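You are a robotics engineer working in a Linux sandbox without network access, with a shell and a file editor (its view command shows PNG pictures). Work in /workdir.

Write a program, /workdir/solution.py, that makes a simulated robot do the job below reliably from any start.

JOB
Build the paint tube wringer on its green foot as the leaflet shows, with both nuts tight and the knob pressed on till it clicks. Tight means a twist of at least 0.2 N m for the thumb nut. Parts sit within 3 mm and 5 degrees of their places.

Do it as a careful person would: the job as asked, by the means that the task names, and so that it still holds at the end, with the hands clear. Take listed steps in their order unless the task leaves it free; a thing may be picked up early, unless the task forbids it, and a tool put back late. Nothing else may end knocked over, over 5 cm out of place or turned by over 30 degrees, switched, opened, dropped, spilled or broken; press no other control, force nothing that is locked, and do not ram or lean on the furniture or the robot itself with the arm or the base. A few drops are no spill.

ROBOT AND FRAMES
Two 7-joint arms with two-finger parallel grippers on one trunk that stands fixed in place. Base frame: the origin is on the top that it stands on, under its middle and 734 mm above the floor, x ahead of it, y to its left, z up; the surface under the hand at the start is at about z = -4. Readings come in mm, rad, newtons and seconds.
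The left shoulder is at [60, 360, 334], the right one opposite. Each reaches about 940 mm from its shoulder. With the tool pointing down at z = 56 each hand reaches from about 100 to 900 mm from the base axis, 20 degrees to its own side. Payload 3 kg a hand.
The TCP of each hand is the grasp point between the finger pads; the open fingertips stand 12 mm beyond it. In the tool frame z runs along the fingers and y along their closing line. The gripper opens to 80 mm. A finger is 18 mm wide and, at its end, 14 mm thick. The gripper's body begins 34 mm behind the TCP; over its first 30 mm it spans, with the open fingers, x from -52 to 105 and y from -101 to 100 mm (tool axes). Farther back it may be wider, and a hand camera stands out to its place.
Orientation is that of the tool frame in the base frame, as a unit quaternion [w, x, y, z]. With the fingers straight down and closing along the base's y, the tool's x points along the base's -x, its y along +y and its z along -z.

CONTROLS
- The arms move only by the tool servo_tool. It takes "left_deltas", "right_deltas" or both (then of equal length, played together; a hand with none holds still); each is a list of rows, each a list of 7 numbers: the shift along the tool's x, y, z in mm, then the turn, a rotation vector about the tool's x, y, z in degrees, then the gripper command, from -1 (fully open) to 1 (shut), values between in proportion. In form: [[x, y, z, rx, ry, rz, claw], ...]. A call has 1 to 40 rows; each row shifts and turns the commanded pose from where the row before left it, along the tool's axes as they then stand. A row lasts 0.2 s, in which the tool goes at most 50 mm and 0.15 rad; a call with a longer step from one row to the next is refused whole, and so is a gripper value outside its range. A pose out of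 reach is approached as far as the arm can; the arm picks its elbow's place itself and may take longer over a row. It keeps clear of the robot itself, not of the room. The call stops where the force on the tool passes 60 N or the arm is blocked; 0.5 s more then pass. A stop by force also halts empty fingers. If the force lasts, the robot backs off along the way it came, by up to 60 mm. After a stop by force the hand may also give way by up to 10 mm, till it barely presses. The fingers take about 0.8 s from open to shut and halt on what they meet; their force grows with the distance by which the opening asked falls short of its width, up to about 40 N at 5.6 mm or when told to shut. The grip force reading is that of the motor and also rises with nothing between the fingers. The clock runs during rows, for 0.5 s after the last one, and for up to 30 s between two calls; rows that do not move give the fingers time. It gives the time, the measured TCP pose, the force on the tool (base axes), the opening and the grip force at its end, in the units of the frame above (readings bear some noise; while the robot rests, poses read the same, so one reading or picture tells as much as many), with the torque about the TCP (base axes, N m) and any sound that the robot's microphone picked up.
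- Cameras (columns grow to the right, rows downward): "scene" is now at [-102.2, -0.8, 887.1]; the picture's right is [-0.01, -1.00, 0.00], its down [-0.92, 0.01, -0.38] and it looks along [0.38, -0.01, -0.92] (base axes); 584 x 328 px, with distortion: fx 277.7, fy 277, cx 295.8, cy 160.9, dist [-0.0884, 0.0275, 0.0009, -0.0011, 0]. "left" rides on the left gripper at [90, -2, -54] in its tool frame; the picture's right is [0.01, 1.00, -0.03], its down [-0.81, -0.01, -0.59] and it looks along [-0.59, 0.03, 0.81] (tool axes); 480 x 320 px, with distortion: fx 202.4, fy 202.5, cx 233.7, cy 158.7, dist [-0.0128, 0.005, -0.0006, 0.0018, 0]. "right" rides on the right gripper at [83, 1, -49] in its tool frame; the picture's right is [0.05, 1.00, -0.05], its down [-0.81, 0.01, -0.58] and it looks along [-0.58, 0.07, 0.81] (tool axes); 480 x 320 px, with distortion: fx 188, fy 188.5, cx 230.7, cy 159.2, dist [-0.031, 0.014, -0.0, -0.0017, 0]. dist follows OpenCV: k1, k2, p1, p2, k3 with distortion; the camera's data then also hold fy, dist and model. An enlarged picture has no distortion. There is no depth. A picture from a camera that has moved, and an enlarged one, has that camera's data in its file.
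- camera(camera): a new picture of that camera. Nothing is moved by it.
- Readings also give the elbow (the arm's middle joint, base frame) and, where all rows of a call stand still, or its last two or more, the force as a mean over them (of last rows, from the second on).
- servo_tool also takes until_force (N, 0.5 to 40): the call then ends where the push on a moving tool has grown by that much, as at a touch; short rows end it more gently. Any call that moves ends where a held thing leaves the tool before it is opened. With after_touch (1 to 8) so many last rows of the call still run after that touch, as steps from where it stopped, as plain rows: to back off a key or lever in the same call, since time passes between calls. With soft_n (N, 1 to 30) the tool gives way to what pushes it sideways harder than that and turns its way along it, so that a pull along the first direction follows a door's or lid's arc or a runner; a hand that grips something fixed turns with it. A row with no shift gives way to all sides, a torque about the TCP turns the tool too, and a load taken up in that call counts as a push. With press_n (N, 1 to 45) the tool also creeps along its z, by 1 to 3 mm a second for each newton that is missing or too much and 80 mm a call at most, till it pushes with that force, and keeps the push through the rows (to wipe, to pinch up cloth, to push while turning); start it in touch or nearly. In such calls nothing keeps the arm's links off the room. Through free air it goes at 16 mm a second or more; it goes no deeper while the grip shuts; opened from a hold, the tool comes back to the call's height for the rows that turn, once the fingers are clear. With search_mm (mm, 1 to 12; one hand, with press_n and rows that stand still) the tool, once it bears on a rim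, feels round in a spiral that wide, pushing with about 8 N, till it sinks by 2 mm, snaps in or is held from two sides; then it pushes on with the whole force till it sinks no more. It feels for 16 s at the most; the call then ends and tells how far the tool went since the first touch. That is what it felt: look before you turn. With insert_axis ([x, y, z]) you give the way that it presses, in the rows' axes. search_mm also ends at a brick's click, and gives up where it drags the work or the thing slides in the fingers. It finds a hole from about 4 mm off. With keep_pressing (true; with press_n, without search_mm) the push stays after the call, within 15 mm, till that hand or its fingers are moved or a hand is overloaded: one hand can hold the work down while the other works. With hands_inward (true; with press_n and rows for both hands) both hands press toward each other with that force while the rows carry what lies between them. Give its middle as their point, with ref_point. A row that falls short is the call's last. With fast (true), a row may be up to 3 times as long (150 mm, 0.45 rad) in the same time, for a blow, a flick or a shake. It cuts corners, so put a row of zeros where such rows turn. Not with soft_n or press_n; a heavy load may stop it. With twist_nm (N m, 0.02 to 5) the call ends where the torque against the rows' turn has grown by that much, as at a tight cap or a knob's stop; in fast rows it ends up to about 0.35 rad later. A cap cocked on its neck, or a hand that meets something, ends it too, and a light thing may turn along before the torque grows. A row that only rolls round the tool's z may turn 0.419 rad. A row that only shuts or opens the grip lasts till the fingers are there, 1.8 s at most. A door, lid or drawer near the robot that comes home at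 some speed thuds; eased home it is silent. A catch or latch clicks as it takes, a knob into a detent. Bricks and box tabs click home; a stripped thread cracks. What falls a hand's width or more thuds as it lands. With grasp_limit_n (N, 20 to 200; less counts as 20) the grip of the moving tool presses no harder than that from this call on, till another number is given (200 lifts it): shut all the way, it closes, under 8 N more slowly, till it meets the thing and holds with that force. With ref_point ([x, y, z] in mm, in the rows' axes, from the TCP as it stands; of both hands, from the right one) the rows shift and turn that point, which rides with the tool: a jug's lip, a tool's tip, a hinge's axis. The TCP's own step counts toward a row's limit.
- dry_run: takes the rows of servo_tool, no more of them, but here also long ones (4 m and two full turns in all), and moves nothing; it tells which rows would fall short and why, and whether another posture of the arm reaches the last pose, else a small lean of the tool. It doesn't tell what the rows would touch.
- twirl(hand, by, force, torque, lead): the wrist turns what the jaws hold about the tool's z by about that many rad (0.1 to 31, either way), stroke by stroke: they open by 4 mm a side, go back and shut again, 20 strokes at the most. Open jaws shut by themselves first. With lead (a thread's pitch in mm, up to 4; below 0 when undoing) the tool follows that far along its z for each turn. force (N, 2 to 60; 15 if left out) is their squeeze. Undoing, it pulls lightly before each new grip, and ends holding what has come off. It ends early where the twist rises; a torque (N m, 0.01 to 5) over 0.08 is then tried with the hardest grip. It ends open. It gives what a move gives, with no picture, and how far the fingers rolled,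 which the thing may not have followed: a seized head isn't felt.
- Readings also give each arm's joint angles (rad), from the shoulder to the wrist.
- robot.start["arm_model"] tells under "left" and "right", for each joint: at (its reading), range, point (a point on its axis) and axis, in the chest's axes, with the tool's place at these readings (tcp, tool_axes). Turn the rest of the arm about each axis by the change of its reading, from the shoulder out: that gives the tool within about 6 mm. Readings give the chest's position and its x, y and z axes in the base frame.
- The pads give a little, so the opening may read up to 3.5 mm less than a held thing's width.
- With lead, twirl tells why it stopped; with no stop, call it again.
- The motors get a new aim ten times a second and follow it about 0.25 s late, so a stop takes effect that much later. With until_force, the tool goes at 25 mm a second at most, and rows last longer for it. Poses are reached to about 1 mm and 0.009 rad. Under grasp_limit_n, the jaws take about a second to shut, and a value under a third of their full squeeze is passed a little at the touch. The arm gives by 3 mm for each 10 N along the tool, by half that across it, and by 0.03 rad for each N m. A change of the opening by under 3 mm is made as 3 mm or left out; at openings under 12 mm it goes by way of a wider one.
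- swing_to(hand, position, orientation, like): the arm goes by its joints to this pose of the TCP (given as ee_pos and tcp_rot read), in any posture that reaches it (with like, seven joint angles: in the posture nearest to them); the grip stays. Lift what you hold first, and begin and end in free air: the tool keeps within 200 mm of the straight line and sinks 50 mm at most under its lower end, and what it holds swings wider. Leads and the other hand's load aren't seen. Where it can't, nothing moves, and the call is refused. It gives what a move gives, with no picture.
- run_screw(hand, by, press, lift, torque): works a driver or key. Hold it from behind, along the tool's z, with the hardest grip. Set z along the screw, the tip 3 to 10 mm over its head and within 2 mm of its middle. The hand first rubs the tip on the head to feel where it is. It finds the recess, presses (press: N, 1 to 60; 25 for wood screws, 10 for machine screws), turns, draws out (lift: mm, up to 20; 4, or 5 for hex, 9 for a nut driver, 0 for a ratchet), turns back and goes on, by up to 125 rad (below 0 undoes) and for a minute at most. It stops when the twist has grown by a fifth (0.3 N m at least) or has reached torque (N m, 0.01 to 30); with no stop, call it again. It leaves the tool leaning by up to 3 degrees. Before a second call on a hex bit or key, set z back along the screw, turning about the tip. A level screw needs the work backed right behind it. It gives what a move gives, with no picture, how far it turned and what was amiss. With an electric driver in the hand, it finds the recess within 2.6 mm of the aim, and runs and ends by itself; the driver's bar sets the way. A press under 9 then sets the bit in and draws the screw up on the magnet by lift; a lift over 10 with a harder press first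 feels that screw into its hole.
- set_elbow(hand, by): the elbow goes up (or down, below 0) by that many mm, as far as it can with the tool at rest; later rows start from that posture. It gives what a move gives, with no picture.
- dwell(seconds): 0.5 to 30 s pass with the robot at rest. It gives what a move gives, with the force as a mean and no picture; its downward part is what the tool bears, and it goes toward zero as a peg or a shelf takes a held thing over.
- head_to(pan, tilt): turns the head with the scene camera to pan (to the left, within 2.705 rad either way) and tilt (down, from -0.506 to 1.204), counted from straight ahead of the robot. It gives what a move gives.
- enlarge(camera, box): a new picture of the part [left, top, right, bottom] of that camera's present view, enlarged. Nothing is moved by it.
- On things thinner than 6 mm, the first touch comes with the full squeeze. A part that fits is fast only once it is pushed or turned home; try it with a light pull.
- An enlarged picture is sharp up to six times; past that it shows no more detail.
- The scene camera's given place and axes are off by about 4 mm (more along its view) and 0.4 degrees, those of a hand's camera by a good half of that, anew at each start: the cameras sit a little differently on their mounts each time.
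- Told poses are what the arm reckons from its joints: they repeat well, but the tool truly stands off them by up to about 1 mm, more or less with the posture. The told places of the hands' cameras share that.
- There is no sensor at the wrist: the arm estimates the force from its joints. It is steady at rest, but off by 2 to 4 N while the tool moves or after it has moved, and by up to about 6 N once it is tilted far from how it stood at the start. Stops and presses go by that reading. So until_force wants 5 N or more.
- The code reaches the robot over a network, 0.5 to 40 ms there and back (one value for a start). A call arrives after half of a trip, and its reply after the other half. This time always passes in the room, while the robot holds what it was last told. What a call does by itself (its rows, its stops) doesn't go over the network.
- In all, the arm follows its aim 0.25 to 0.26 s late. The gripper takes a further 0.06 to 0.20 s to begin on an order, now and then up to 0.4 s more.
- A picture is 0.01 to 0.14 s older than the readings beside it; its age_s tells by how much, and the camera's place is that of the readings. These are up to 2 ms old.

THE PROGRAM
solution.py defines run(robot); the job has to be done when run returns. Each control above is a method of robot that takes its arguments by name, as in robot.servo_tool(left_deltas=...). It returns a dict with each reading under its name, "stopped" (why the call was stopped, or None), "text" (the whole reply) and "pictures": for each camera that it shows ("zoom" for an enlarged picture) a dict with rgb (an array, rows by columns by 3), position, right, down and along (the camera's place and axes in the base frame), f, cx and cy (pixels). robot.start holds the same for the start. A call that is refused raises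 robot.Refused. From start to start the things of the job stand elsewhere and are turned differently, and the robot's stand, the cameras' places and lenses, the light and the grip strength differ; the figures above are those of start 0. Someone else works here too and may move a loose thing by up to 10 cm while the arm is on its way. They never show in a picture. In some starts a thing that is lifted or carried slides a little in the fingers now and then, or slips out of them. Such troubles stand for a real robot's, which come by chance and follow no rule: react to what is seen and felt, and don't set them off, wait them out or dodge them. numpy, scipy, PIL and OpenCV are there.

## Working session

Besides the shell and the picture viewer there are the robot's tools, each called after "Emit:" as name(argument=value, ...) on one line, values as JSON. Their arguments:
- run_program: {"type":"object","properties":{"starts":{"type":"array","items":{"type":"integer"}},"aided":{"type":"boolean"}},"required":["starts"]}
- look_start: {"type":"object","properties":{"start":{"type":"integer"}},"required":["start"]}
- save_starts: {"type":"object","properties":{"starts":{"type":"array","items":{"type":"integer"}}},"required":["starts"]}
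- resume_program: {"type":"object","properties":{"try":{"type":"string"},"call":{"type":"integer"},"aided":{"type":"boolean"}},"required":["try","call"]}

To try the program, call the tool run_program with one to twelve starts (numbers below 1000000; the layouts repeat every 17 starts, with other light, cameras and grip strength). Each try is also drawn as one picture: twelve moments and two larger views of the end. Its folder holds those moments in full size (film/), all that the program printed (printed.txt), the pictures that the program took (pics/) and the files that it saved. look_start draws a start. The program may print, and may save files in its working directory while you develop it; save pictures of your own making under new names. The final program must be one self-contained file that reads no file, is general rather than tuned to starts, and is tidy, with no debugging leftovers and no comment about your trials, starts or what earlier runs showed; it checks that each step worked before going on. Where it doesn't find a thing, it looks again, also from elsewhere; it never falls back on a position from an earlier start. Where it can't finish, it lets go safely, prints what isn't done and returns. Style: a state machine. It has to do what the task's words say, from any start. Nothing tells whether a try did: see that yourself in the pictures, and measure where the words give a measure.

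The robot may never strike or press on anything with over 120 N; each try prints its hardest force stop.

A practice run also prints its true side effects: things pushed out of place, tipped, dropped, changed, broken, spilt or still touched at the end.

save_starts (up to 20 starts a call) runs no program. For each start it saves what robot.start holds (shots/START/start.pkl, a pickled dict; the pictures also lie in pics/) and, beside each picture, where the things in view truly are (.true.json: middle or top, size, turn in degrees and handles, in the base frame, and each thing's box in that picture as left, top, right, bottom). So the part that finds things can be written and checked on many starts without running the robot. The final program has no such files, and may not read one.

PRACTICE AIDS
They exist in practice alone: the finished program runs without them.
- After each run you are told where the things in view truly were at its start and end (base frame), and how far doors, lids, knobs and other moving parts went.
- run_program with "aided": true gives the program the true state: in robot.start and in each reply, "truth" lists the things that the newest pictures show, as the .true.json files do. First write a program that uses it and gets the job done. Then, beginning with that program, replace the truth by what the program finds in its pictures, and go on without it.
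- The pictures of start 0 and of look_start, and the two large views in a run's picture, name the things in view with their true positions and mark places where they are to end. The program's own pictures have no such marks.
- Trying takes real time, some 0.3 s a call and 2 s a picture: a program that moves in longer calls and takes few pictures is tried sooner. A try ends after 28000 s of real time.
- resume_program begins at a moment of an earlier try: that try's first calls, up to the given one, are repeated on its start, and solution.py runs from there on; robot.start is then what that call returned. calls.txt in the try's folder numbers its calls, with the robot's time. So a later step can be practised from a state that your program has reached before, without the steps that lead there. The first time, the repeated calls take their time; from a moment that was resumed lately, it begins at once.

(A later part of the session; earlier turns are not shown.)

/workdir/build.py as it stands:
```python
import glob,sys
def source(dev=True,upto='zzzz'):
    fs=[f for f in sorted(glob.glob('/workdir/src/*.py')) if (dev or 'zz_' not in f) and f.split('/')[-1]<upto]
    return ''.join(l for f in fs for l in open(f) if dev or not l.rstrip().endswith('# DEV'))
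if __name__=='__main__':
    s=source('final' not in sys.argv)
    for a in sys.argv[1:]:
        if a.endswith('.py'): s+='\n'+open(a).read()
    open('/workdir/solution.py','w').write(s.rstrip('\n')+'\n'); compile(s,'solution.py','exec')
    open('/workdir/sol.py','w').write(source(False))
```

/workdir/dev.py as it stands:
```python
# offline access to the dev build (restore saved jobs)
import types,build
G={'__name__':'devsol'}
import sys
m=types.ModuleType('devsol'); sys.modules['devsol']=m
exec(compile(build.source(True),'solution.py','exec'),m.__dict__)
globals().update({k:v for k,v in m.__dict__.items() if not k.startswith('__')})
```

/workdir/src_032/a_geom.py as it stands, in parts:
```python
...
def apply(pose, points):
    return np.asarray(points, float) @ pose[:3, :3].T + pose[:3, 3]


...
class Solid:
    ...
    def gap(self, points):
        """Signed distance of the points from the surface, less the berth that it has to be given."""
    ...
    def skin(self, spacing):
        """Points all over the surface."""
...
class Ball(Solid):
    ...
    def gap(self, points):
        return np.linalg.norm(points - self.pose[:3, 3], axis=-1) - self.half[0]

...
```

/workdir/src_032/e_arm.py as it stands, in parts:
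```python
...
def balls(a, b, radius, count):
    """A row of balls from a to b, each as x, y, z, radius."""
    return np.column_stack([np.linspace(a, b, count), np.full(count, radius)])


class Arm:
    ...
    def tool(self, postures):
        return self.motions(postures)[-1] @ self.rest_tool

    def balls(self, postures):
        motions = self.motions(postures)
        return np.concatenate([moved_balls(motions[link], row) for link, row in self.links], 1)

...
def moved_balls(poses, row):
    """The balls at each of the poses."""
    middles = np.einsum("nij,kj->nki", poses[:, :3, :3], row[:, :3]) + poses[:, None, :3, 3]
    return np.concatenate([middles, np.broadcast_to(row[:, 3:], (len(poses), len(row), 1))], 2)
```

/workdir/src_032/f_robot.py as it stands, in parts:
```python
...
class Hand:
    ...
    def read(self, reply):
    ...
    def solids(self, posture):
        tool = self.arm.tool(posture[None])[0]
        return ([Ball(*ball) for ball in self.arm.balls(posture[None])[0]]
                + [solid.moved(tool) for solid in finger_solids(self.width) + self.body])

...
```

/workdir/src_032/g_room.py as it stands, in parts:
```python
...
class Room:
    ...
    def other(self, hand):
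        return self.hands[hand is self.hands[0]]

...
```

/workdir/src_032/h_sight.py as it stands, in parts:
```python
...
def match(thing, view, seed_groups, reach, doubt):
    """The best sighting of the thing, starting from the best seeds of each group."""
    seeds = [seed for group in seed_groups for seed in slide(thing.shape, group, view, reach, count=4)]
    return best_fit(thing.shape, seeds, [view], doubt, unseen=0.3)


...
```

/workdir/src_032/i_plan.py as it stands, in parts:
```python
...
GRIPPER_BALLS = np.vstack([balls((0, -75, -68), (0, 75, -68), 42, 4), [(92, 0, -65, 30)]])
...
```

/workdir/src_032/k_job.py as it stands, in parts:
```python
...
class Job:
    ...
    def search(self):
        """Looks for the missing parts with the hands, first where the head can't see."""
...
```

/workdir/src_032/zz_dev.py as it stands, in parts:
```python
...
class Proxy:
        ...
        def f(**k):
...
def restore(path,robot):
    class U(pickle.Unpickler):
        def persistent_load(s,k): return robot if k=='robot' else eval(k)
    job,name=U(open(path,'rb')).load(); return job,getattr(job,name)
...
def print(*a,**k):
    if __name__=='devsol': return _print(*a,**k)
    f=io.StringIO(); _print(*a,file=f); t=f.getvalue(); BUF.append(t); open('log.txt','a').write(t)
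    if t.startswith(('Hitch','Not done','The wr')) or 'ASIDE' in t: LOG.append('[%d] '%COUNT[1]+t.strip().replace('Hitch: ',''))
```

```bash
cd /workdir; cat > /tmp/r.py <<'E'
from dev import *
import glob,re
for s in (13,2,3,30,18,19,8,14,20,28,31,24):
    d='runs/032_start%d/'%s; L=open(d+'log.txt').read().split('\n')
    jobs=sorted(int(f[-8:-4]) for f in glob.glob(d+'job*.pkl'))
    for i,l in enumerate(L):
        if 'did not go the planned' in l and 'from' in L[i-1]:
            n=int(re.match(r'\[(\d+)',L[i+1])[1]) if L[i+1].startswith('[') else None
            if n not in jobs: continue
            job,_=restore(d+'job%04d.pkl'%n,None); R=job.room
            a,b,p=[np.array(x.split(),float) for x in re.findall(r'\[([^\]]*)\]',L[i-1])]
            h=min(R.hands,key=lambda h:np.abs(h.posture-a).max()); o=R.other(h)
            out=[]
            for q in (a,b):
                B=h.arm.balls(q[None])[0]; T=h.arm.tool(q[None])[0]; G=apply(T,np.vstack(h.skin(round(h.width),10)))
                P=np.vstack([B,np.c_[G,np.zeros(len(G))]])
                def mg(solids,first=3):
                    if not solids: return '-'
                    g=np.array([s.gap(P[first:,:3])-P[first:,3] for s in solids]); k,j=np.unravel_index(g.argmin(),g.shape)
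                    return '%.0f(s%d,b%d)'%(g.min(),k,min(j+first,99))
                own=[i for i in range(len(R.stand))]
                out.append('trunk %s oth %s base %s things %s leaf %s'%(mg(R.stand[:4]),mg(o.solids(o.posture)),mg(R.stand[4:],7),mg([x for t in R.things+[R.foot] if t is not job.thing or job.grip is None for x in t.solids()]),mg(R.leaflet)))
            print(s,n,h.name,b,p,'| elbow',B[8,:3].round(),'\n     ',out[0],'\n     ',out[1])
E
python3 - < /tmp/r.py
```

```text
13 328 right [ 0.7   0.76  0.69  1.57 -0.54  1.31 -2.66] [277. 235. 149.] | elbow [ 228. -150.  519.] 
      trunk 143(s3,b9) oth 31(s0,b16) base 45(s3,b99) things 42(s36,b99) leaf 211(s0,b99) 
      trunk 143(s3,b9) oth 28(s0,b16) base 48(s3,b99) things 40(s36,b99) leaf 201(s0,b99)
2 346 left [ 0.79  1.05  0.67  1.22 -0.61  0.82 -0.15] [ 315. -401.  138.] | elbow [239. 106. 435.] 
      trunk 176(s3,b7) oth 37(s2,b16) base 66(s10,b16) things 36(s33,b51) leaf 150(s0,b99) 
      trunk 177(s3,b7) oth 30(s2,b16) base 58(s10,b16) things 28(s33,b67) leaf 154(s0,b99)
3 110 left [ 0.87  0.77  0.5   1.57 -0.44  0.92  0.92] [ 263. -309.  128.] | elbow [205. 127. 510.] 
      trunk 112(s3,b7) oth 33(s2,b19) base 35(s10,b99) things 28(s33,b99) leaf 248(s0,b99) 
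      trunk 119(s3,b7) oth 28(s2,b19) base 36(s10,b99) things 31(s33,b99) leaf 252(s0,b99)
3 455 right [ 1.06 -0.9  -1.25  2.98 -1.15  0.96 -0.76] [ 344. -324.  151.] | elbow [  15. -600.  551.] 
      trunk 272(s3,b3) oth 528(s7,b3) base 43(s10,b15) things 47(s37,b67) leaf 172(s0,b99) 
      trunk 291(s3,b3) oth 547(s7,b3) base 24(s10,b15) things 50(s37,b67) leaf 174(s0,b99)
3 463 right [ 1.06 -1.2  -1.28  2.93 -1.24  1.27 -0.46] [ 358. -355.  177.] | elbow [ -11. -648.  470.] 
      trunk 300(s3,b3) oth 554(s7,b3) base 38(s10,b15) things 55(s37,b67) leaf 179(s0,b99) 
      trunk 310(s3,b3) oth 563(s7,b3) base 37(s10,b15) things 54(s37,b67) leaf 178(s0,b99)
3 472 right [ 1.11 -1.16 -1.28  2.93 -1.21  1.24 -0.69] [ 353. -337.  174.] | elbow [   6. -646.  482.] 
      trunk 304(s3,b3) oth 553(s7,b16) base 53(s10,b15) things 76(s37,b67) leaf 184(s0,b99) 
      trunk 309(s3,b3) oth 562(s7,b16) base 38(s10,b15) things 57(s37,b67) leaf 177(s0,b99)
3 598 right [ 1.33 -1.23 -1.35  2.98 -1.3   1.27 -3.02] [ 324. -270.  156.] | elbow [  69. -662.  457.] 
      trunk 252(s1,b99) oth 479(s0,b99) base 33(s10,b15) things 50(s20,b39) leaf 211(s0,b99) 
      trunk 226(s1,b99) oth 468(s0,b99) base 18(s10,b15) things 25(s20,b63) leaf 197(s0,b99)
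3 606 right [ 1.4  -1.49 -1.24  2.93 -1.24  1.57 -2.99] [ 329. -272.  201.] | elbow [  84. -681.  386.] 
      trunk 253(s1,b99) oth 467(s0,b99) base 49(s10,b15) things 81(s20,b63) leaf 219(s0,b99) 
      trunk 246(s1,b99) oth 466(s0,b99) base 40(s10,b15) things 69(s20,b63) leaf 215(s0,b99)
3 612 right [ 1.34 -1.32 -1.24  2.95 -1.2   1.39 -2.64] [ 329. -271.  192.] | elbow [  67. -669.  438.] 
      trunk 248(s1,b99) oth 457(s0,b99) base 41(s10,b15) things 67(s20,b59) leaf 225(s0,b99) 
      trunk 240(s1,b99) oth 454(s0,b99) base 35(s10,b15) things 58(s20,b59) leaf 216(s0,b99)
3 620 right [ 1.29 -1.19 -1.23  2.97 -1.18  1.26 -1.67] [ 328. -272.  180.] | elbow [  56. -654.  477.] 
      trunk 291(s1,b99) oth 469(s0,b99) base 36(s10,b15) things 59(s20,b99) leaf 209(s0,b99) 
      trunk 287(s1,b99) oth 470(s0,b99) base 29(s10,b15) things 47(s20,b59) leaf 205(s0,b99)
3 627 right [ 1.3  -1.34 -1.23  2.95 -1.19  1.41 -1.66] [ 329. -279.  193.] | elbow [  54. -671.  433.] 
      trunk 298(s3,b16) oth 474(s0,b99) base 42(s10,b15) things 73(s20,b55) leaf 217(s0,b99) 
      trunk 299(s1,b99) oth 479(s0,b99) base 36(s10,b15) things 61(s20,b59) leaf 210(s0,b99)
3 634 right [ 1.32 -1.42 -1.26  2.95 -1.24  1.49 -1.86] [ 330. -284.  193.] | elbow [  60. -678.  406.] 
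      trunk 292(s1,b99) oth 475(s0,b99) base 42(s10,b15) things 72(s20,b43) leaf 211(s0,b99) 
      trunk 281(s1,b99) oth 471(s0,b99) base 33(s10,b15) things 59(s20,b43) leaf 205(s0,b99)
3 641 right [ 1.21 -1.01 -1.2   2.99 -1.12  1.07 -2.15] [ 329. -278.  168.] | elbow [  43. -623.  527.] 
      trunk 261(s1,b99) oth 465(s0,b99) base 29(s10,b15) things 38(s20,b55) leaf 193(s0,b99) 
      trunk 254(s1,b99) oth 462(s0,b99) base 25(s10,b15) things 36(s20,b55) leaf 195(s0,b99)
3 649 right [ 1.28 -1.21 -1.24  2.97 -1.18  1.28 -0.81] [ 328. -276.  181.] | elbow [  53. -656.  471.] 
      trunk 298(s1,b99) oth 513(s7,b16) base 41(s10,b15) things 61(s20,b99) leaf 202(s0,b99) 
      trunk 289(s1,b99) oth 510(s0,b19) base 29(s10,b15) things 47(s20,b55) leaf 199(s0,b99)
3 657 right [ 1.29 -1.19 -1.23  2.97 -1.17  1.25 -0.27] [ 328. -272.  180.] | elbow [  56. -654.  477.] 
      trunk 251(s1,b99) oth 490(s0,b99) base 38(s10,b15) things 60(s20,b99) leaf 203(s0,b99) 
      trunk 245(s1,b99) oth 489(s0,b99) base 30(s10,b15) things 48(s20,b99) leaf 199(s0,b99)
3 665 right [ 1.33 -1.45 -1.26  2.95 -1.24  1.51 -0.25] [ 330. -283.  194.] | elbow [  62. -680.  397.] 
      trunk 267(s1,b99) oth 502(s0,b99) base 41(s10,b15) things 71(s20,b99) leaf 209(s0,b99) 
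      trunk 259(s1,b99) oth 500(s0,b99) base 33(s10,b15) things 61(s20,b99) leaf 205(s0,b99)
3 671 right [ 1.3  -1.37 -1.24  2.95 -1.21  1.44 -0.4 ] [ 328. -281.  194.] | elbow [  54. -674.  423.] 
      trunk 269(s1,b99) oth 509(s0,b99) base 38(s10,b15) things 66(s20,b99) leaf 204(s0,b99) 
      trunk 270(s1,b99) oth 513(s0,b99) base 35(s10,b15) things 61(s20,b99) leaf 203(s0,b99)
3 680 right [ 1.29 -1.26 -1.24  2.97 -1.19  1.32 -0.67] [ 327. -276.  184.] | elbow [  54. -663.  456.] 
      trunk 274(s1,b99) oth 513(s0,b19) base 34(s10,b15) things 56(s20,b99) leaf 203(s0,b99) 
      trunk 277(s1,b99) oth 510(s0,b19) base 29(s10,b15) things 51(s20,b59) leaf 202(s0,b99)
3 688 right [ 1.28 -1.2  -1.23  2.96 -1.18  1.27  0.59] [ 329. -276.  181.] | elbow [  53. -655.  474.] 
      trunk 247(s1,b99) oth 462(s0,b99) base 41(s10,b15) things 60(s20,b99) leaf 232(s0,b99) 
      trunk 244(s1,b99) oth 463(s0,b99) base 32(s10,b15) things 50(s20,b99) leaf 233(s0,b99)
3 696 right [ 1.29 -1.18 -1.23  2.97 -1.18  1.25  1.12] [ 328. -272.  180.] | elbow [  57. -652.  480.] 
      trunk 270(s1,b99) oth 459(s0,b99) base 40(s10,b15) things 61(s20,b99) leaf 249(s0,b99) 
      trunk 258(s1,b99) oth 457(s0,b99) base 29(s10,b15) things 47(s20,b99) leaf 247(s0,b99)
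3 704 right [ 1.34 -1.46 -1.27  2.94 -1.26  1.52  1.16] [ 331. -281.  192.] | elbow [  66. -681.  393.] 
      trunk 276(s1,b99) oth 466(s0,b99) base 41(s10,b15) things 70(s20,b99) leaf 256(s0,b99) 
      trunk 274(s1,b99) oth 468(s0,b99) base 35(s10,b15) things 61(s20,b99) leaf 250(s0,b99)
30 274 right [ 0.63  0.87  0.83  1.51 -0.66  1.4  -2.61] [271. 241. 147.] | elbow [ 248. -147.  495.] 
      trunk 167(s3,b9) oth 30(s0,b16) base 39(s3,b99) things 44(s36,b99) leaf 210(s0,b99) 
      trunk 169(s3,b9) oth 26(s0,b16) base 42(s3,b99) things 37(s36,b99) leaf 197(s0,b99)
30 535 left [ 0.66  1.03  0.9   1.52 -1.14  1.59 -0.44] [ 297. -216.   85.] | elbow [255. 127. 453.] 
      trunk 145(s1,b99) oth 7(s2,b20) base 19(s10,b20) things 23(s13,b99) leaf 241(s0,b99) 
      trunk 161(s1,b99) oth 9(s2,b20) base 18(s10,b20) things 26(s13,b99) leaf 256(s0,b99)
30 547 right [ 1.49 -0.27 -1.24  2.99  2.17  0.19  0.1 ] [ 300. -271.   82.] | elbow [ 133. -425.  646.] 
      trunk 227(s3,b9) oth 481(s7,b9) base 70(s10,b99) things 41(s13,b27) leaf 248(s0,b99) 
      trunk 208(s1,b99) oth 489(s7,b9) base 42(s10,b99) things 38(s13,b99) leaf 275(s0,b99)
30 558 left [ 0.57  1.09  1.14  1.34 -1.13  1.75 -3.46] [ 312. -248.  170.] | elbow [269. 137. 450.] 
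      trunk 195(s3,b7) oth 56(s2,b16) base 95(s10,b16) things 127(s13,b99) leaf 236(s0,b99) 
      trunk 206(s3,b7) oth 19(s2,b16) base 58(s10,b16) things 116(s13,b99) leaf 291(s0,b27)
30 569 right [ 1.51 -0.34 -1.35  2.98  2.2   0.15 -3.17] [ 296. -279.   81.] | elbow [ 135. -453.  638.] 
      trunk 243(s1,b99) oth 507(s7,b9) base 72(s10,b19) things 46(s13,b99) leaf 264(s0,b27) 
      trunk 216(s1,b99) oth 517(s7,b3) base 37(s10,b99) things 43(s13,b99) leaf 282(s0,b27)
30 581 left [ 0.79  0.98  0.68  1.37 -0.88  1.52 -0.38] [ 318. -235.   91.] | elbow [233. 112. 457.] 
      trunk 153(s3,b7) oth 30(s2,b16) base 66(s10,b16) things 52(s13,b55) leaf 220(s0,b99) 
      trunk 162(s3,b7) oth 9(s2,b16) base 43(s10,b16) things 36(s13,b99) leaf 244(s0,b99)
18 114 right [ 0.66  0.72  0.78  1.67 -0.58  1.   -0.86] [237. 291. 179.] | elbow [ 224. -159.  533.] 
      trunk 135(s3,b9) oth 48(s0,b16) base 88(s3,b16) things 148(s7,b99) leaf 232(s0,b99) 
      trunk 140(s3,b9) oth 22(s0,b16) base 47(s3,b99) things 133(s8,b67) leaf 257(s0,b99)
18 461 right [-1.65 -0.05  1.28  2.92 -2.32 -0.32 -2.34] [ 271. -337.  105.] | elbow [ 138. -374.  651.] 
      trunk 155(s3,b6) oth 404(s7,b9) base 16(s10,b99) things 118(s17,b99) leaf 242(s0,b99) 
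      trunk 187(s3,b6) oth 443(s7,b6) base 14(s10,b99) things 119(s22,b99) leaf 231(s0,b99)
18 467 right [-1.66 -0.04  1.27  2.92 -2.31 -0.32 -2.37] [ 272. -338.  104.] | elbow [ 137. -379.  651.] 
      trunk 157(s3,b6) oth 407(s7,b9) base 17(s10,b99) things 117(s17,b99) leaf 241(s0,b99) 
      trunk 189(s3,b6) oth 446(s7,b6) base 15(s10,b99) things 121(s17,b99) leaf 231(s0,b99)
19 191 left [ 0.77  0.99  0.68  1.28 -0.6   0.81 -3.27] [ 309. -395.  155.] | elbow [239. 114. 454.] 
      trunk 165(s3,b7) oth 33(s2,b16) base 59(s10,b16) things 55(s33,b99) leaf 175(s0,b99) 
      trunk 169(s3,b7) oth 30(s2,b16) base 57(s10,b16) things 50(s33,b99) leaf 174(s0,b99)
```

```bash
cd /workdir; grep swing runs/032_start3/calls.txt | head -2 | cut -c1-400; cat > /tmp/r2.py <<'E'
from dev import *
import glob,re
for s in (3,30,18):
    d='runs/032_start%d/'%s; L=open(d+'log.txt').read().split('\n')
    jobs=sorted(int(f[-8:-4]) for f in glob.glob(d+'job*.pkl'))
    for i,l in enumerate(L):
        if 'did not go the planned' in l and 'from' in L[i-1]:
            n=int(re.match(r'\[(\d+)',L[i+1])[1]) if L[i+1].startswith('[') else None
            if n not in jobs: continue
            job,_=restore(d+'job%04d.pkl'%n,None); R=job.room
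            a,b,p=[np.array(x.split(),float) for x in re.findall(r'\[([^\]]*)\]',L[i-1])]
            h=min(R.hands,key=lambda h:np.abs(h.posture-a).max()); o=R.other(h)
            if b[3]<2.5: continue
            out=[]
            for q in (a,b):
                B=h.arm.balls(q[None])[0]; T=h.arm.tool(q[None])[0]; G=apply(T,np.vstack(h.skin(round(h.width),10)))
                GB=moved_balls(T[None],GRIPPER_BALLS)[0]
                def mg(P,I):
                    g=np.linalg.norm(P[:,None,:3]-I[:,:3],axis=2)-P[:,None,3]-I[:,3]; j,k=np.unravel_index(g.argmin(),g.shape)
                    return '%.0f(%d,%d)'%(g.min(),j,k)
                out.append('wrist-sh %s wrist-up %s grip %s gb %s'%(mg(B[13:],B[:3]),mg(B[13:],B[3:7]),mg(np.c_[G,0*G[:,0]],B[:13]),mg(GB,B[:13])))
            print(s,n,'|',out[0],'|',out[1])
E
python3 - < /tmp/r2.py
```

```text
4 4.7 s swing_to
5 6.5 s swing_to
3 455 | wrist-sh 19(2,0) wrist-up 53(0,0) grip 106(1130,0) gb 113(3,0) | wrist-sh -10(2,0) wrist-up 42(0,0) grip 84(1490,0) gb 95(3,0)
3 463 | wrist-sh 1(2,0) wrist-up 50(0,0) grip 88(1130,0) gb 95(3,0) | wrist-sh -2(2,0) wrist-up 51(0,0) grip 85(1130,0) gb 92(3,0)
3 472 | wrist-sh 16(2,0) wrist-up 59(0,0) grip 82(1130,0) gb 82(3,0) | wrist-sh -0(2,0) wrist-up 51(0,0) grip 81(1490,0) gb 86(3,0)
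3 598 | wrist-sh -1(2,0) wrist-up 44(0,0) grip 122(1618,0) gb 118(0,0) | wrist-sh -21(2,0) wrist-up 39(0,0) grip 116(1616,0) gb 119(0,0)
3 606 | wrist-sh 10(2,0) wrist-up 55(0,0) grip 104(612,0) gb 99(0,0) | wrist-sh 0(2,0) wrist-up 51(0,0) grip 103(612,0) gb 100(0,0)
3 612 | wrist-sh 3(2,0) wrist-up 50(0,0) grip 121(1654,0) gb 124(0,0) | wrist-sh -4(2,0) wrist-up 47(0,0) grip 119(1687,0) gb 133(1,0)
3 620 | wrist-sh -1(2,0) wrist-up 47(0,0) grip 89(1094,0) gb 93(3,0) | wrist-sh -8(2,0) wrist-up 43(0,0) grip 90(1094,0) gb 95(3,0)
3 627 | wrist-sh 4(2,0) wrist-up 49(0,0) grip 85(1094,0) gb 86(3,0) | wrist-sh -3(2,0) wrist-up 47(0,0) grip 87(1094,0) gb 90(3,0)
3 634 | wrist-sh 3(2,0) wrist-up 50(0,0) grip 101(1094,0) gb 98(3,0) | wrist-sh -7(2,0) wrist-up 46(0,0) grip 106(1094,0) gb 103(3,0)
3 641 | wrist-sh -3(2,0) wrist-up 42(0,0) grip 126(1821,0) gb 128(3,0) | wrist-sh -9(2,0) wrist-up 40(0,0) grip 122(1786,0) gb 129(3,0)
3 649 | wrist-sh 6(2,0) wrist-up 49(0,0) grip 74(1118,0) gb 70(3,0) | wrist-sh -9(2,0) wrist-up 43(0,0) grip 68(1490,0) gb 71(3,0)
3 657 | wrist-sh 3(2,0) wrist-up 46(0,0) grip 86(1130,0) gb 91(3,0) | wrist-sh -8(2,0) wrist-up 44(0,0) grip 85(1130,0) gb 92(3,0)
3 665 | wrist-sh 3(2,0) wrist-up 49(0,0) grip 74(1130,0) gb 77(3,0) | wrist-sh -7(2,0) wrist-up 46(0,0) grip 72(1130,0) gb 78(3,0)
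3 671 | wrist-sh -0(2,0) wrist-up 48(0,0) grip 72(1130,0) gb 77(3,0) | wrist-sh -4(2,0) wrist-up 47(0,0) grip 68(1130,0) gb 74(3,0)
3 680 | wrist-sh -2(2,0) wrist-up 45(0,0) grip 69(1130,0) gb 74(3,0) | wrist-sh -9(2,0) wrist-up 43(0,0) grip 67(1130,0) gb 71(3,0)
3 688 | wrist-sh 6(2,0) wrist-up 49(0,0) grip 75(2070,0) gb 70(4,0) | wrist-sh -5(2,0) wrist-up 45(0,0) grip 79(2065,0) gb 72(4,0)
3 696 | wrist-sh 6(2,0) wrist-up 48(0,0) grip 86(2050,0) gb 85(4,0) | wrist-sh -8(2,0) wrist-up 43(0,0) grip 88(2050,0) gb 86(4,0)
3 704 | wrist-sh 1(2,0) wrist-up 50(0,0) grip 71(2050,0) gb 71(4,0) | wrist-sh -5(2,0) wrist-up 48(0,0) grip 75(2050,0) gb 74(4,0)
30 547 | wrist-sh 41(7,0) wrist-up 133(7,0) grip 103(1534,0) gb 146(0,0) | wrist-sh 16(7,0) wrist-up 109(7,0) grip 82(1534,0) gb 129(0,0)
30 569 | wrist-sh 39(7,0) wrist-up 131(7,0) grip 100(1928,0) gb 142(3,0) | wrist-sh 16(7,0) wrist-up 107(7,0) grip 79(1928,0) gb 126(3,0)
18 461 | wrist-sh 13(6,2) wrist-up 62(0,0) grip 40(1510,2) gb 73(0,2) | wrist-sh 13(6,2) wrist-up 66(0,0) grip 45(1518,2) gb 79(0,2)
18 467 | wrist-sh 13(6,2) wrist-up 62(0,0) grip 40(1510,2) gb 73(0,2) | wrist-sh 14(6,2) wrist-up 66(0,0) grip 46(1526,2) gb 79(0,2)
```

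```bash
cd /workdir; awk '/^\[355 /,0' runs/032_start13/log.txt | cut -c1-200 | head -90; grep -n "^\[3[56]" runs/032_start13/log.txt | head
```

```text
248:[352 572s] check
251:[356 574s] accept
252:[356 574s] choose
253:[356 574s] approach bridge plate [ 390. -160.   10.] right cost 0.5 lean 0
254:[359 577s] inspect
256:[361 579s] grasp
258:[367 584s] carry
263:[369 586s] recover
```

View /workdir/runs/032_start13/film.png

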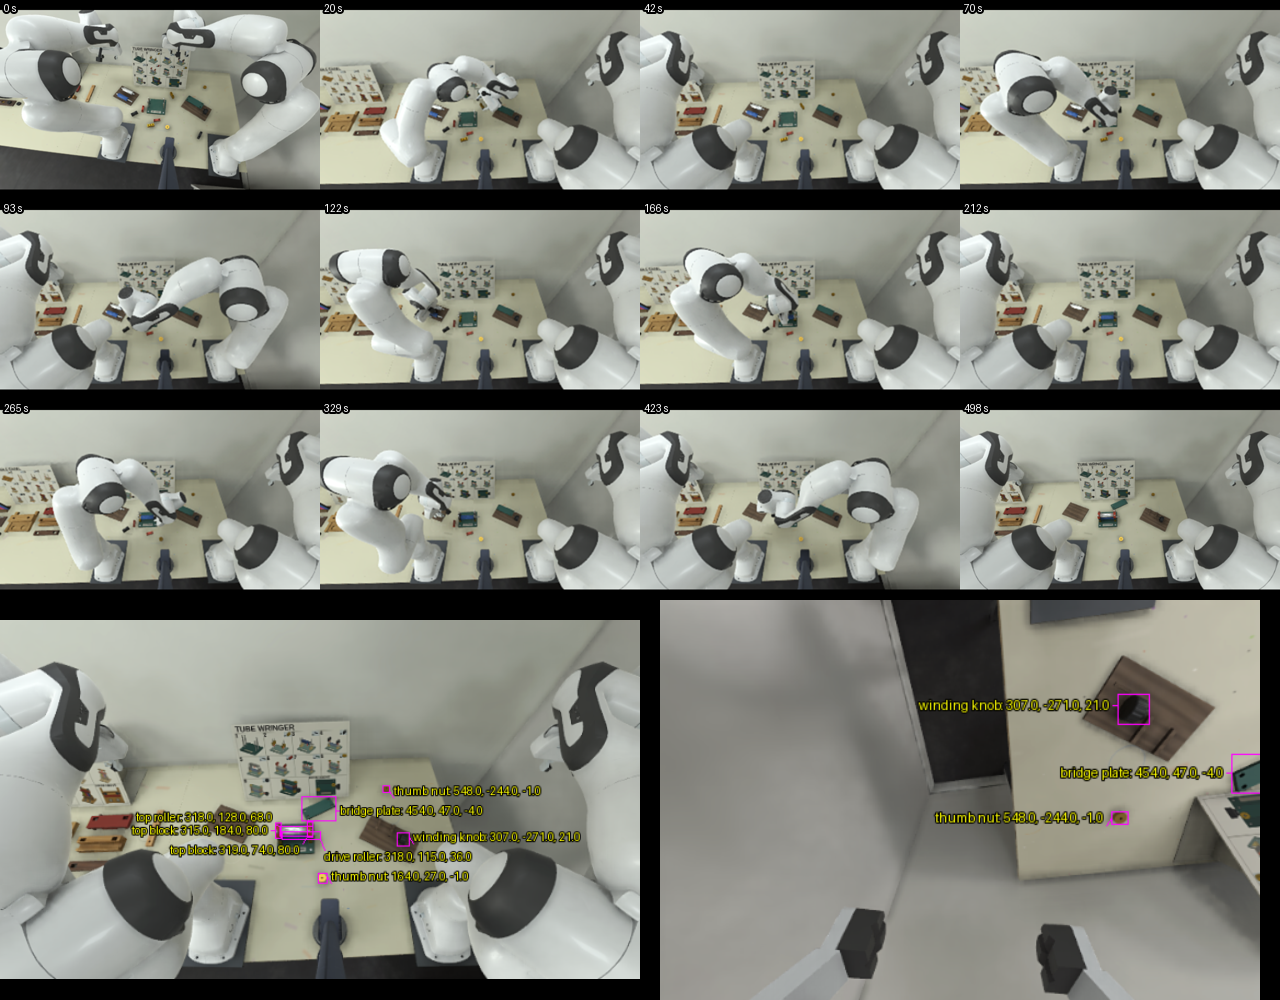

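```bash
cd /workdir; tail -n +253 runs/032_start13/log.txt | cut -c1-200 | head -60; grep "knob" runs/032_start13/log.txt | cut -c1-160; sed -n '356,373p' runs/032_start13/calls.txt
```

```text
[356 574s] approach bridge plate [ 390. -160.   10.] right cost 0.5 lean 0
[359 577s] inspect
   113 part bridge plate d [-1.7 -0.4  4. ] [-0.3  0.4 -0. ] sup 0.95/194 0.948
[361 579s] grasp
   114 near bridge plate d [ 0.2 -0.   0.2] [ 0.1 -0.2 -0. ] sup 0.89/194 
[367 584s] carry
   115 held bridge plate d [ 0.6  0.5 -0.6] [ 0.3 -0.1 -0. ] sup 0.76/125 -0.414
   STOP swing_to stopped (right hand): the held thing left the tool; the commanded pose is now the measured one
    heard: thud
Hitch: the bridge plate slipped out of the fingers.
[369 586s] recover
[370 587s] survey
   STOP swing_to stopped (right hand): the held thing left the tool; the commanded pose is now the measured one
Hitch: the arm did not go the planned way.
[371 587s] recover
[372 588s] choose
[372 588s] survey
   116 scan_green bridge plate [447.2  47.3   6.9] [ 0.9  1.4 29.6] sup 0.74/232 [0.74]
   117 scan_black knob [ 308.5 -270.5   18.4] [-87.7 -55.4 -87.5] sup 0.74/186 [0.74]
   118 scan_black knob [274.9  69.2  23.7] [ 72.8 -68.1  71.6] sup 0.53/170 [0.5]
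   119 scan_black knob [ 308.2 -270.2   19.2] [-87.6 -55.1 -87.8] sup 0.75/181 [0.74]
[383 598s] choose
[383 599s] approach bridge plate [447.  47.   7.] right cost 6.0 lean 20
[387 604s] inspect
   120 part bridge plate d [  6.6  -0.4 -10.3] [-0.4 -1.5 -0.7] sup 0.94/194 0.938
Hitch: the bridge plate needs another grasp.
[389 605s] recover
[390 606s] choose
[390 607s] reconsider
   121 part bridge plate d [-0.1 -1.3 -0.6] [-0.9  0.6  0. ] sup 0.90/219 0.9
Hitch: no hand can get at the bridge plate.
[399 616s] recover
[400 617s] choose
[400 618s] reconsider
   122 part bridge plate d [0.4 0.1 0.1] [-0.1 -0.  -0. ] sup 0.89/219 0.889
Hitch: no hand can get at the bridge plate.
[404 620s] recover
[405 621s] choose
[405 622s] reconsider
   123 part bridge plate d [ 0.1 -0.1  0.1] [0.1 0.1 0. ] sup 0.89/219 0.892
Hitch: no hand can get at the bridge plate.
[409 625s] recover
[410 625s] choose
[410 626s] reconsider
   124 part bridge plate d [-0.1  0.1 -0.1] [-0.1 -0.1 -0. ] sup 0.90/219 0.902
Hitch: no hand can get at the bridge plate.
[414 629s] recover
[415 629s] choose
[415 631s] reconsider
   125 part bridge plate d [ 0.  -0.   0.1] [0. 0. 0.] sup 0.89/219 0.889
Hitch: no hand can get at the bridge plate.
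[419 633s] give_up
Not done: bridge plate, right thumb nut, left thumb nut, knob
   011 scan_black knob [405.7 362.   25.5] [ 87.7 -18.2 133.9] sup 0.63/185 [0.51 0.53]
   012 scan_black knob [402.  362.2  26.1] [ -28.6 -106.    -8.3] sup 0.75/186 [0.51 0.65]
   018 scan_black knob [ 317.1 -236.3   20.5] [-89.1 -54.2 -88.8] sup 0.78/186 [0.5  0.78]
   117 scan_black knob [ 308.5 -270.5   18.4] [-87.7 -55.4 -87.5] sup 0.74/186 [0.74]
   118 scan_black knob [274.9  69.2  23.7] [ 72.8 -68.1  71.6] sup 0.53/170 [0.5]
   119 scan_black knob [ 308.2 -270.2   19.2] [-87.6 -55.1 -87.8] sup 0.75/181 [0.74]
Not done: bridge plate, right thumb nut, left thumb nut, knob
356 430.1 s enlarge
357 431.3 s servo_tool
358 431.3 s enlarge
359 433.0 s servo_tool
360 434.3 s servo_tool
361 435.0 s servo_tool
362 436.5 s servo_tool
363 436.5 s enlarge
364 438.4 s swing_to
365 439.4 s dwell
366 440.0 s swing_to
367 441.0 s dwell
368 443.7 s swing_to
369 445.2 s swing_to
370 446.8 s swing_to
371 446.8 s enlarge
372 446.9 s enlarge
373 447.4 s enlarge
```

```bash
cd /workdir; awk '/^\[361 /,0' runs/032_start2/log.txt | grep -v "recover\|\] choose\|inspect\|scan_[br]" | cut -c1-150 | sed 's/; the commanded pose.*//' | head -130
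```

```text
[361 764s] accept
[361 766s] approach ASIDE bridge plate [ 318. -706.   10.] right cost 2.6 lean 0
   113 part bridge plate d [ 1.7 -0.8  1.1] [ 0.   0.2 -0. ] sup 0.98/194 0.976
   114 part knob d [-0.7 -0.5  3.1] [-0.3  0.5 -1.4] sup 0.75/140 0.746
[370 775s] grasp
   115 near bridge plate d [ 0.1 -0.   0.3] [-0.  0. -0.] sup 0.94/194 
   STOP servo_tool stopped in row 5 (right hand): the held thing left the tool
[377 780s] carry
Hitch: the bridge plate slipped out of the fingers.
[378 781s] survey
[385 787s] search
   118 scan_green bridge plate [ 317.7 -707.6    9.9] [ 0.   0.  19.1] sup 0.97/219 [0.97]
[389 791s] approach bridge plate [ 318. -708.   10.] right cost 9.7 lean 0
   119 part knob d [-0.1  0.6  0.5] [ 0.  -0.   0.1] sup 0.73/140 0.732
   120 part bridge plate d [ 1.1 -0.   1.1] [ 0.4  0.1 -0. ] sup 0.97/194 0.969
[395 796s] grasp
   121 near bridge plate d [-0.  -0.1  0.3] [-0.   0.2  0. ] sup 0.92/194 
   STOP servo_tool stopped in row 4 (right hand): the held thing left the tool
[402 802s] carry
Hitch: the bridge plate slipped out of the fingers.
[403 802s] survey
[410 808s] search
   124 scan_green bridge plate [ 315.6 -709.5    9.9] [-0.1  0.1 17.3] sup 0.95/219 [0.95]
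[414 813s] approach bridge plate [ 316. -710.   10.] right cost 9.7 lean 0
   125 part knob d [ 0.  -0.6 -0.1] [-0.1  0.1 -0.1] sup 0.73/140 0.733
   126 part bridge plate d [ 0.9 -0.3  1.1] [ 0.5  0.1 -0.1] sup 0.97/194 0.969
[420 818s] grasp
   127 near bridge plate d [-0.   0.1  0. ] [-0.1  0.  -0. ] sup 0.96/194 
[426 823s] carry
   128 held bridge plate d [ 0.3 -0.1 -0. ] [-0.1 -0.1 -0.2] sup 0.91/178 -1.018
Hitch: there is no free way for the arm.
[428 828s] carry
   129 held bridge plate d [ 0.1 -0.   0. ] [0.  0.1 0.1] sup 0.90/178 -1.018
Hitch: there is no free way for the arm.
[430 835s] carry
   130 held bridge plate d [-0.1 -0.  -0. ] [-0.  0.  0.] sup 0.90/178 -1.018
Hitch: there is no free way for the arm.
[432 842s] carry
   131 held bridge plate d [ 0.1  0.  -0. ] [ 0. -0.  0.] sup 0.91/178 -1.018
Hitch: the bridge plate has to be taken anew.
[434 843s] carry
   132 held bridge plate d [-0.  0.  0.] [-0. -0. -0.] sup 0.91/178 -1.018
[436 847s] set_down
   133 held bridge plate d [-0.2 -0.1  0.3] [-0.1  0.1 -0.1] sup 0.87/178 -1.018
   STOP servo_tool stopped in row 5 (right hand): the force on the tool changed by as much as was asked
   134 part bridge plate d [ 0.6 -0.4 -2.7] [-0.9  3.2 -0.3] sup 0.90/194 0.9
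[442 853s] approach bridge plate [ 368. -634.   -1.] right cost 4.3 lean 12
   135 part thumb nut d [ 0.3 -0.  -1.2] [0.2 0.  2. ] sup 0.91/71 0.914
   136 part bridge plate d [0.3 0.3 0.4] [-0.2 -0.   0. ] sup 0.90/178 0.898
[450 859s] grasp
   139 near bridge plate d [-0.3  0.  -0.4] [ 0.1  0.4 -0. ] sup 0.84/194 
   STOP servo_tool stopped in row 5 (right hand): the held thing left the tool
[457 865s] carry
Hitch: the bridge plate slipped out of the fingers.
[458 865s] survey
[466 871s] search
   144 scan_green bridge plate [ 360.4 -629.5   -0.6] [ 0.1  2.9 95.6] sup 0.83/235 [0.83]
[473 878s] approach bridge plate [ 360. -629.   -1.] right cost 10.4 lean 3
   145 part bridge plate d [ 0.9 -0.2 -1.3] [0.3 2.9 0.3] sup 0.98/194 0.98
[479 883s] grasp
   147 near bridge plate d [ 0.1  0.1 -0.1] [ 0.2 -0.1  0. ] sup 0.96/194 
   STOP servo_tool stopped in row 4 (right hand): the held thing left the tool
[486 889s] carry
Hitch: the bridge plate slipped out of the fingers.
[487 889s] survey
[495 895s] search
   150 scan_green bridge plate [ 362.1 -632.    -0.4] [ 2.   2.2 97.1] sup 0.94/235 [0.94]
[500 901s] approach bridge plate [ 362. -632.   -0.] right cost 10.2 lean 3
   151 part bridge plate d [ 0.6  0.2 -1.7] [-1.1  2.1 -0.5] sup 0.99/194 0.988
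[506 906s] grasp
   153 near bridge plate d [-0. -0. -0.] [-0.  0.  0.] sup 0.01/194 
Hitch: the bridge plate has moved.
[510 909s] approach bridge plate [ 363. -632.   -2.] right cost 11.5 lean 5
   154 part thumb nut d [ 0.2 -0.1  0.1] [ 0.  -0.1  0.1] sup 0.93/71 0.928
   155 part bridge plate d [20.1 -8.4 -5.8] [ 0.9  1.1 10.7] sup 0.27/154 0.248
   158 scan_green bridge plate [ 416.  -587.8    8.4] [ -0.9   0.4 106.2] sup 0.52/177 [0.48]
Hitch: the bridge plate is not where it was.
[520 919s] survey
[528 925s] search
   161 scan_green bridge plate [ 402.1 -588.4   -6. ] [ -1.6   0.4 106.3] sup 0.92/219 [0.92]
[533 933s] approach bridge plate [ 402. -588.   -6.] right cost 10.2 lean 1
   162 part thumb nut d [ 0.6  0.5 -0.7] [-0.1  0.4 -0.4] sup 0.94/71 0.937
   163 part bridge plate d [ 1.   0.5 -0.6] [ 0.8  1.4 -0.2] sup 0.97/194 0.966
[539 937s] grasp
   164 near bridge plate d [ 0.  -0.3 -0.1] [ 0.  -0.2 -0. ] sup 0.94/194 
[545 942s] carry
   165 held bridge plate d [ 0.1 -0.2 -2.5] [-1.   3.1 -0.2] sup 0.87/177 -1.318
Hitch: the bridge plate has to be taken anew.
[547 944s] carry
   166 held bridge plate d [0.1 0.1 0. ] [-0.1  0.1 -0. ] sup 0.88/177 -1.318
   STOP swing_to stopped (right hand): the held thing left the tool
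Hitch: the bridge plate slipped out of the fingers.
[550 947s] survey
[558 951s] search
   169 scan_green bridge plate [ 421.1 -513.7   -7. ] [ -2.2  -0.2 147.8] sup 0.87/235 [0.87]
[562 958s] reconsider
   170 part bridge plate d [ 0.4 -0.4  1.1] [-0.9  2.2  0.2] sup 0.94/194 0.94
Hitch: no hand can get at the bridge plate.
[567 965s] approach bridge plate [ 422. -514.   -6.] right cost 14.6 lean 1
   171 part bridge plate d [-0.1 -0.5  0.1] [ 2.  -1.  -0.1] sup 0.93/194 0.929
Hitch: the bridge plate needs another grasp.
[574 972s] give_up
Not done: bridge plate, right thumb nut, left thumb nut, knob
```

```bash
cd /workdir; for f in runs/0[23]*/log.txt; do awk -v f=$(basename $(dirname $f)) '/\] approach/{a=$0} /^\[/{st=$3} /left the tool/{print f, "|", substr(a,index(a,"approach")+9,80), "|", st, $2, $5,$6}' $f; done; ls runs/0[23]*/log.txt | wc -l; for f in runs/02*/printed.txt; do grep -c "left the tool" $f | sed "s|^|$f |"; done | grep -v " 0"; grep -h " held " runs/03[02]*/log.txt | python3 -c "
import sys,re,numpy as np
for l in sys.stdin:
    m=re.search(r'held (.*) d \[(.*?)\] \[(.*?)\]',l)
    if m:
        d=np.array(m[2].split(),float); r=np.array(m[3].split(),float)
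        if np.linalg.norm(d)>3 or np.linalg.norm(r)>6: print(l.rstrip())
" | head -50
```

```text
029_start2 | right top block [  95. -788.   -1.] right cost 3.6 lean 15 | grasp servo_tool row 5
029_start2 | left top block [ 189. -153.    1.] right cost 3.5 lean 0 | carry swing_to hand): the
030_start19 | right brass saddle [ 268. -283.    2.] right cost 6.7 lean 30 | grasp servo_tool row 5
030_start19 | right spacer block [ 390. -296.    3.] right cost 4.3 lean 0 | carry swing_to hand): the
030_start19 | ASIDE bridge plate [ 320. -706.    9.] right cost 2.3 lean 1 | carry swing_to hand): the
030_start8 | right brass saddle [110. 131.   9.] right cost 5.3 lean 1 | carry swing_to hand): the
032_start13 | bridge plate [ 390. -160.   10.] right cost 0.5 lean 0 | carry swing_to hand): the
032_start13 | bridge plate [ 390. -160.   10.] right cost 0.5 lean 0 | survey swing_to hand): the
032_start2 | ASIDE bridge plate [ 318. -706.   10.] right cost 2.6 lean 0 | grasp servo_tool row 5
032_start2 | bridge plate [ 318. -708.   10.] right cost 9.7 lean 0 | grasp servo_tool row 4
032_start2 | bridge plate [ 368. -634.   -1.] right cost 4.3 lean 12 | grasp servo_tool row 5
032_start2 | bridge plate [ 360. -629.   -1.] right cost 10.4 lean 3 | grasp servo_tool row 4
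032_start2 | bridge plate [ 402. -588.   -6.] right cost 10.2 lean 1 | carry swing_to hand): the
032_start28 | left brass saddle [396. -99.   8.] right cost 5.9 lean 15 | grasp servo_tool row 4
032_start30 | left top block [281. 229.   3.] right cost 7.3 lean 2 | grasp servo_tool row 4
032_start8 | left thumb nut [ 571. -319.    5.] right cost 3.6 lean 0 | carry swing_to hand): the
33
   088 held top block d [ 0.5 -0.8 -0.6] [6.9 0.3 0.3] sup 0.86/128 -0.643
   096 held spacer block d [ 0.2 -0.1  0.6] [ 6.9 -0.  -0.2] sup 0.49/120 -1.0
   036 held brass saddle d [-0.5 -0.1 -3.3] [-2.5 -0.8 -0.1] sup 0.95/147 -0.082
   052 held brass saddle d [ 3.5 -0.1 -0.2] [-0.1  0.4  0.2] sup 0.86/117 -0.252
   096 held top roller d [-3.2 -4.  -4. ] [18.4 -0.9 -5.4] sup 0.83/28 -1.137
   097 held top roller d [3.  4.1 3.6] [-18.3   0.9   5.4] sup 0.74/110 -1.137
   105 held top block d [ -1.    0.1 -16.2] [ 0.1 -0.2 -0.4] sup 0.89/130 -1.043
   113 held top roller d [-1.1 -3.   3.3] [-0.7  0.2 -0. ] sup 0.56/128 -1.03
   091 held top block d [-0.5 -0.9 -0.3] [ 6.7  2.4 -0.2] sup 0.78/129 -0.535
   092 held top block d [-0.1  0.6 -3.3] [ 1.2  0.5 -1.3] sup 0.86/131 -0.535
```

```bash
cd /workdir; awk '/^\[377 /{exit} /REFUSED/{n++} END{print n}' runs/032_start2/log.txt; sed -n '362,376p' runs/032_start2/calls.txt; grep -h "held bridge" runs/03[02]*/log.txt | awk '{print $NF}' | uniq | tr '\n' ' '; ls *.py
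```

```text
4
362 520.4 s swing_to
363 521.5 s servo_tool
364 521.6 s enlarge
365 521.7 s enlarge
366 522.3 s enlarge
367 523.5 s servo_tool
368 523.5 s enlarge
369 525.1 s servo_tool
370 526.4 s servo_tool
371 527.1 s servo_tool
372 528.4 s servo_tool
373 529.3 s servo_tool
374 530.3 s dwell
375 532.7 s swing_to
376 532.7 s enlarge
-0.574 -0.567 -0.822 -1.122 -0.661 -0.534 -0.656 -1.092 -0.613 -0.433 -1.158 -1.03 -0.414 -0.273 -0.61 -0.836 -1.018 -1.318 -0.579 -0.812 -0.55 -1.182 -0.689 -0.216 -0.996 build.py
data.py
dev.py
dimfit.py
ed.py
lib0.py
mont.py
notes.py
plantest.py
sighttest.py
sol.py
solution.py
t1.py
t2.py
t3.py
t4.py
t5.py
t6.py
t7.py
t8.py
t9.py
world.py
```

```bash
cd /workdir; cat > solution.py <<'E'
import numpy as np
def run(robot):
    s=robot.start
    def show(t,r): print(t,round(r['time_s'],1),np.round(r['right_ee_pos'],1),r['right_width'],r['right_gripper_force'],r['right_wrist_force'],r['stopped'])
    show('start',s)
    robot.camera(camera='right')
    for k in range(12):
        r=robot.servo_tool(right_deltas=[[0,0,-5 if k<2 else -8,0,0,0,1]]); show(k,r)
        if k in(1,4,6,8,11): robot.camera(camera='right')
E
```

```text
(no output)
```

Emit:
resume_program(try="032_start2", call=370, aided=true)

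```text
start 2: the program ran to its end; ended at 535 s after 18 calls; force stops 0; side effects: none; picture: runs/033_start2/film.png
truly, at the start (base frame, mm): brass saddle middle [269.0, -284.0, 4.0], turned 151.0 degrees; brass saddle middle [180.0, -293.0, 4.0], turned -136.0 degrees; spacer block middle [389.0, -296.0, 4.0], turned 30.0 degrees; spacer block middle [380.0, -529.0, 4.0], turned 86.0 degrees; drive roller middle [318.0, -148.0, 11.0], turned 25.0 degrees; top roller middle [365.0, -113.0, 11.0], turned 25.0 degrees; bridge plate middle [320.0, -706.0, 11.0], turned -71.0 degrees; thumb nut middle [304.0, -353.0, -3.0], turned 107.0 degrees; thumb nut middle [448.0, -695.0, -3.0], turned 22.0 degrees; winding knob middle [321.0, -815.0, 17.0], turned 123.0 degrees; leaflet middle [592.0, -469.0, 118.0], turned -93.0 degrees; head rail middle [420.0, 43.0, -4.0], turned -29.0 degrees; roller board middle [340.0, -126.0, -4.0], turned -65.0 degrees
truly, at the end (base frame, mm): brass saddle middle [311.0, -406.0, 15.0], turned -93.0 degrees; spacer block middle [311.0, -406.0, 44.0], turned 87.0 degrees; top block middle [311.0, -406.0, 67.0], turned -93.0 degrees; top block middle [306.0, -502.0, 67.0], turned -93.0 degrees; top roller middle [308.0, -454.0, 58.0], turned 177.0 degrees; bridge plate middle [319.0, -706.0, 11.0], turned -71.0 degrees; thumb nut middle [304.0, -353.0, -3.0], turned 107.0 degrees; thumb nut middle [448.0, -695.0, -3.0], turned 22.0 degrees; winding knob middle [321.0, -815.0, 17.0], turned 122.0 degrees; bridge board middle [305.0, -751.0, -1.0], turned -71.0 degrees; leaflet middle [592.0, -469.0, 118.0], turned -93.0 degrees; easel base middle [379.0, 524.0, 7.0], turned -93.0 degrees
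start 526.2 [ 319.2 -706.5   20.8] 44.5 63.6 [-1.2, -0.1, 1.5] None
0 526.9 [ 319.3 -707.    26. ] 44.5 63.0 [0.8, 1.3, -0.9] None
1 527.6 [ 319.1 -706.8   30.8] 44.5 63.6 [-0.7, 0.4, -3.2] None
2 528.5 [ 319.2 -706.9   38.9] 44.5 62.9 [-1.2, 0.7, -2.5] None
3 529.2 [ 319.  -706.7   47.7] 39.8 0.0 [-1.0, 0.0, -1.2] None
4 529.7 [ 319.2 -707.1   48.8] 13.2 0.1 [-0.9, -0.3, -1.2] stopped in row 1 (right hand): the held thing left the tool; the commanded pose is now the measured one
5 530.4 [ 318.9 -706.4   56.5] 0.0 43.5 [-1.1, 1.0, -0.7] None
6 531.1 [ 319.  -707.3   64.5] 0.0 43.9 [0.7, 0.6, -0.6] None
7 532.0 [ 319.2 -707.    72.9] 0.0 43.3 [-0.1, -0.2, -0.3] None
8 532.7 [ 318.9 -707.    80.6] 0.0 43.3 [-2.4, 1.4, -0.9] None
9 533.5 [ 319.2 -706.7   88.5] 0.0 43.5 [-1.8, 0.6, -1.2] None
10 534.2 [ 319.3 -707.7   97.3] 0.0 43.4 [-1.0, 1.2, -0.9] None
11 534.9 [ 319.  -707.2  105. ] 0.0 43.9 [0.0, -0.1, -1.0] None
```

```bash
cd /workdir; python3 build.py; python3 - <<'E'
import glob,re,numpy as np
for f in sorted(glob.glob('runs/0[23]*/log.txt')):
    out=[]; st=''
    for l in open(f):
        if l.startswith('['): st=l.split()[2]
        if 'approach' in l and l.startswith('['): out.append('|')
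        m=re.search(r'held (.*) d \[(.*?)\] \[(.*?)\]',l)
        if m and st in('carry','align','set_down'):
            d=np.array(m[2].split(),float); r=np.array(m[3].split(),float)
            if d[2]<-1.1: out.append('%s:%s%.1f'%(m[1].split()[-1][:3],st[0],d[2]))
        if 'left the tool' in l and st!='survey': out.append('SLIP')
    print(f[5:-8],''.join(out))
E
```

```text
028_start0 ||||
028_start1 |||sad:c-1.3|||||||||||
029_start0 ||||||||||||||
029_start2 ||||||||sad:a-1.4||||||blo:c-1.3|blo:a-3.3||rol:c-1.2||SLIP||SLIP||
029_start3 ||||||||||||||
029_start4 ||||||||||
029_start5 |||||||||||
029_start6 |||||||blo:c-1.4blo:a-1.6||pla:a-3.8|||
030_start10 ||||rol:c-1.4|||||||||
030_start11 ||||||||blo:c-1.8|||||
030_start12 ||||rol:a-2.1|||||||||
030_start13 |||||||||
030_start14 |||rol:c-1.4|blo:c-1.5||||||||
030_start15 ||||||rol:a-2.0||||||
030_start16 ||||||||||||
030_start19 ||SLIP||sad:a-1.3|sad:a-1.3|rol:a-1.8|SLIP|blo:a-2.1|blo:a-1.4blo:c-1.6blo:a-2.0||||blo:c-1.6||SLIP|
030_start22 ||||||||rol:c-2.0||||||||
030_start7 ||sad:c-3.3|rol:c-2.3|||||||||
030_start8 |SLIP|sad:c-1.2|||||rol:a-2.3||||||pla:a-2.6|||
030_start9 ||||||||||||
031_start13 
032_start13 ||||||blo:c-1.5|||||SLIP|
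032_start14 |||||||||||||
032_start18 |||||||||||||
032_start19 |||||||||||blo:c-16.2|||||||||||||||||
032_start2 |blo:c-1.3|||||||||blo:a-1.6||SLIP|SLIP||SLIP|SLIP|||pla:c-2.5SLIP|
032_start20 |||||||||||||
032_start24 ||||||||||||
032_start28 ||SLIP|||||blo:c-1.4|||||||||
032_start3 ||||||||||||||
032_start30 |||||||||SLIP|blo:a-3.3||||||||||kno:c-1.2|
032_start31 |||||||||||||
032_start8 |||||||||||||nut:c-1.2SLIP
```

```bash
cd /workdir; cat > solution.py <<'E'
import numpy as np
def run(robot):
    s=robot.start
    def show(t,r): print(t,round(r['time_s'],1),np.round(r['right_ee_pos'],1),r['right_width'],r['right_gripper_force'],r['right_wrist_force'],r['stopped'],[t['centre'] for t in robot.camera(camera='right')['truth'] if t['name']=='bridge plate'])
    show('down',robot.servo_tool(right_deltas=[[0,0,6,0,0,0,1-2*s['right_width']/80]],until_force=10))
    show('shut',robot.servo_tool(right_deltas=[[0,0,0,0,0,0,1]]*3))
    for k in range(8):
        r=robot.servo_tool(right_deltas=[[0,0,-5 if k<2 else -10,0,0,0,1]]); show(k,r)
E
```

```text
(no output)
```

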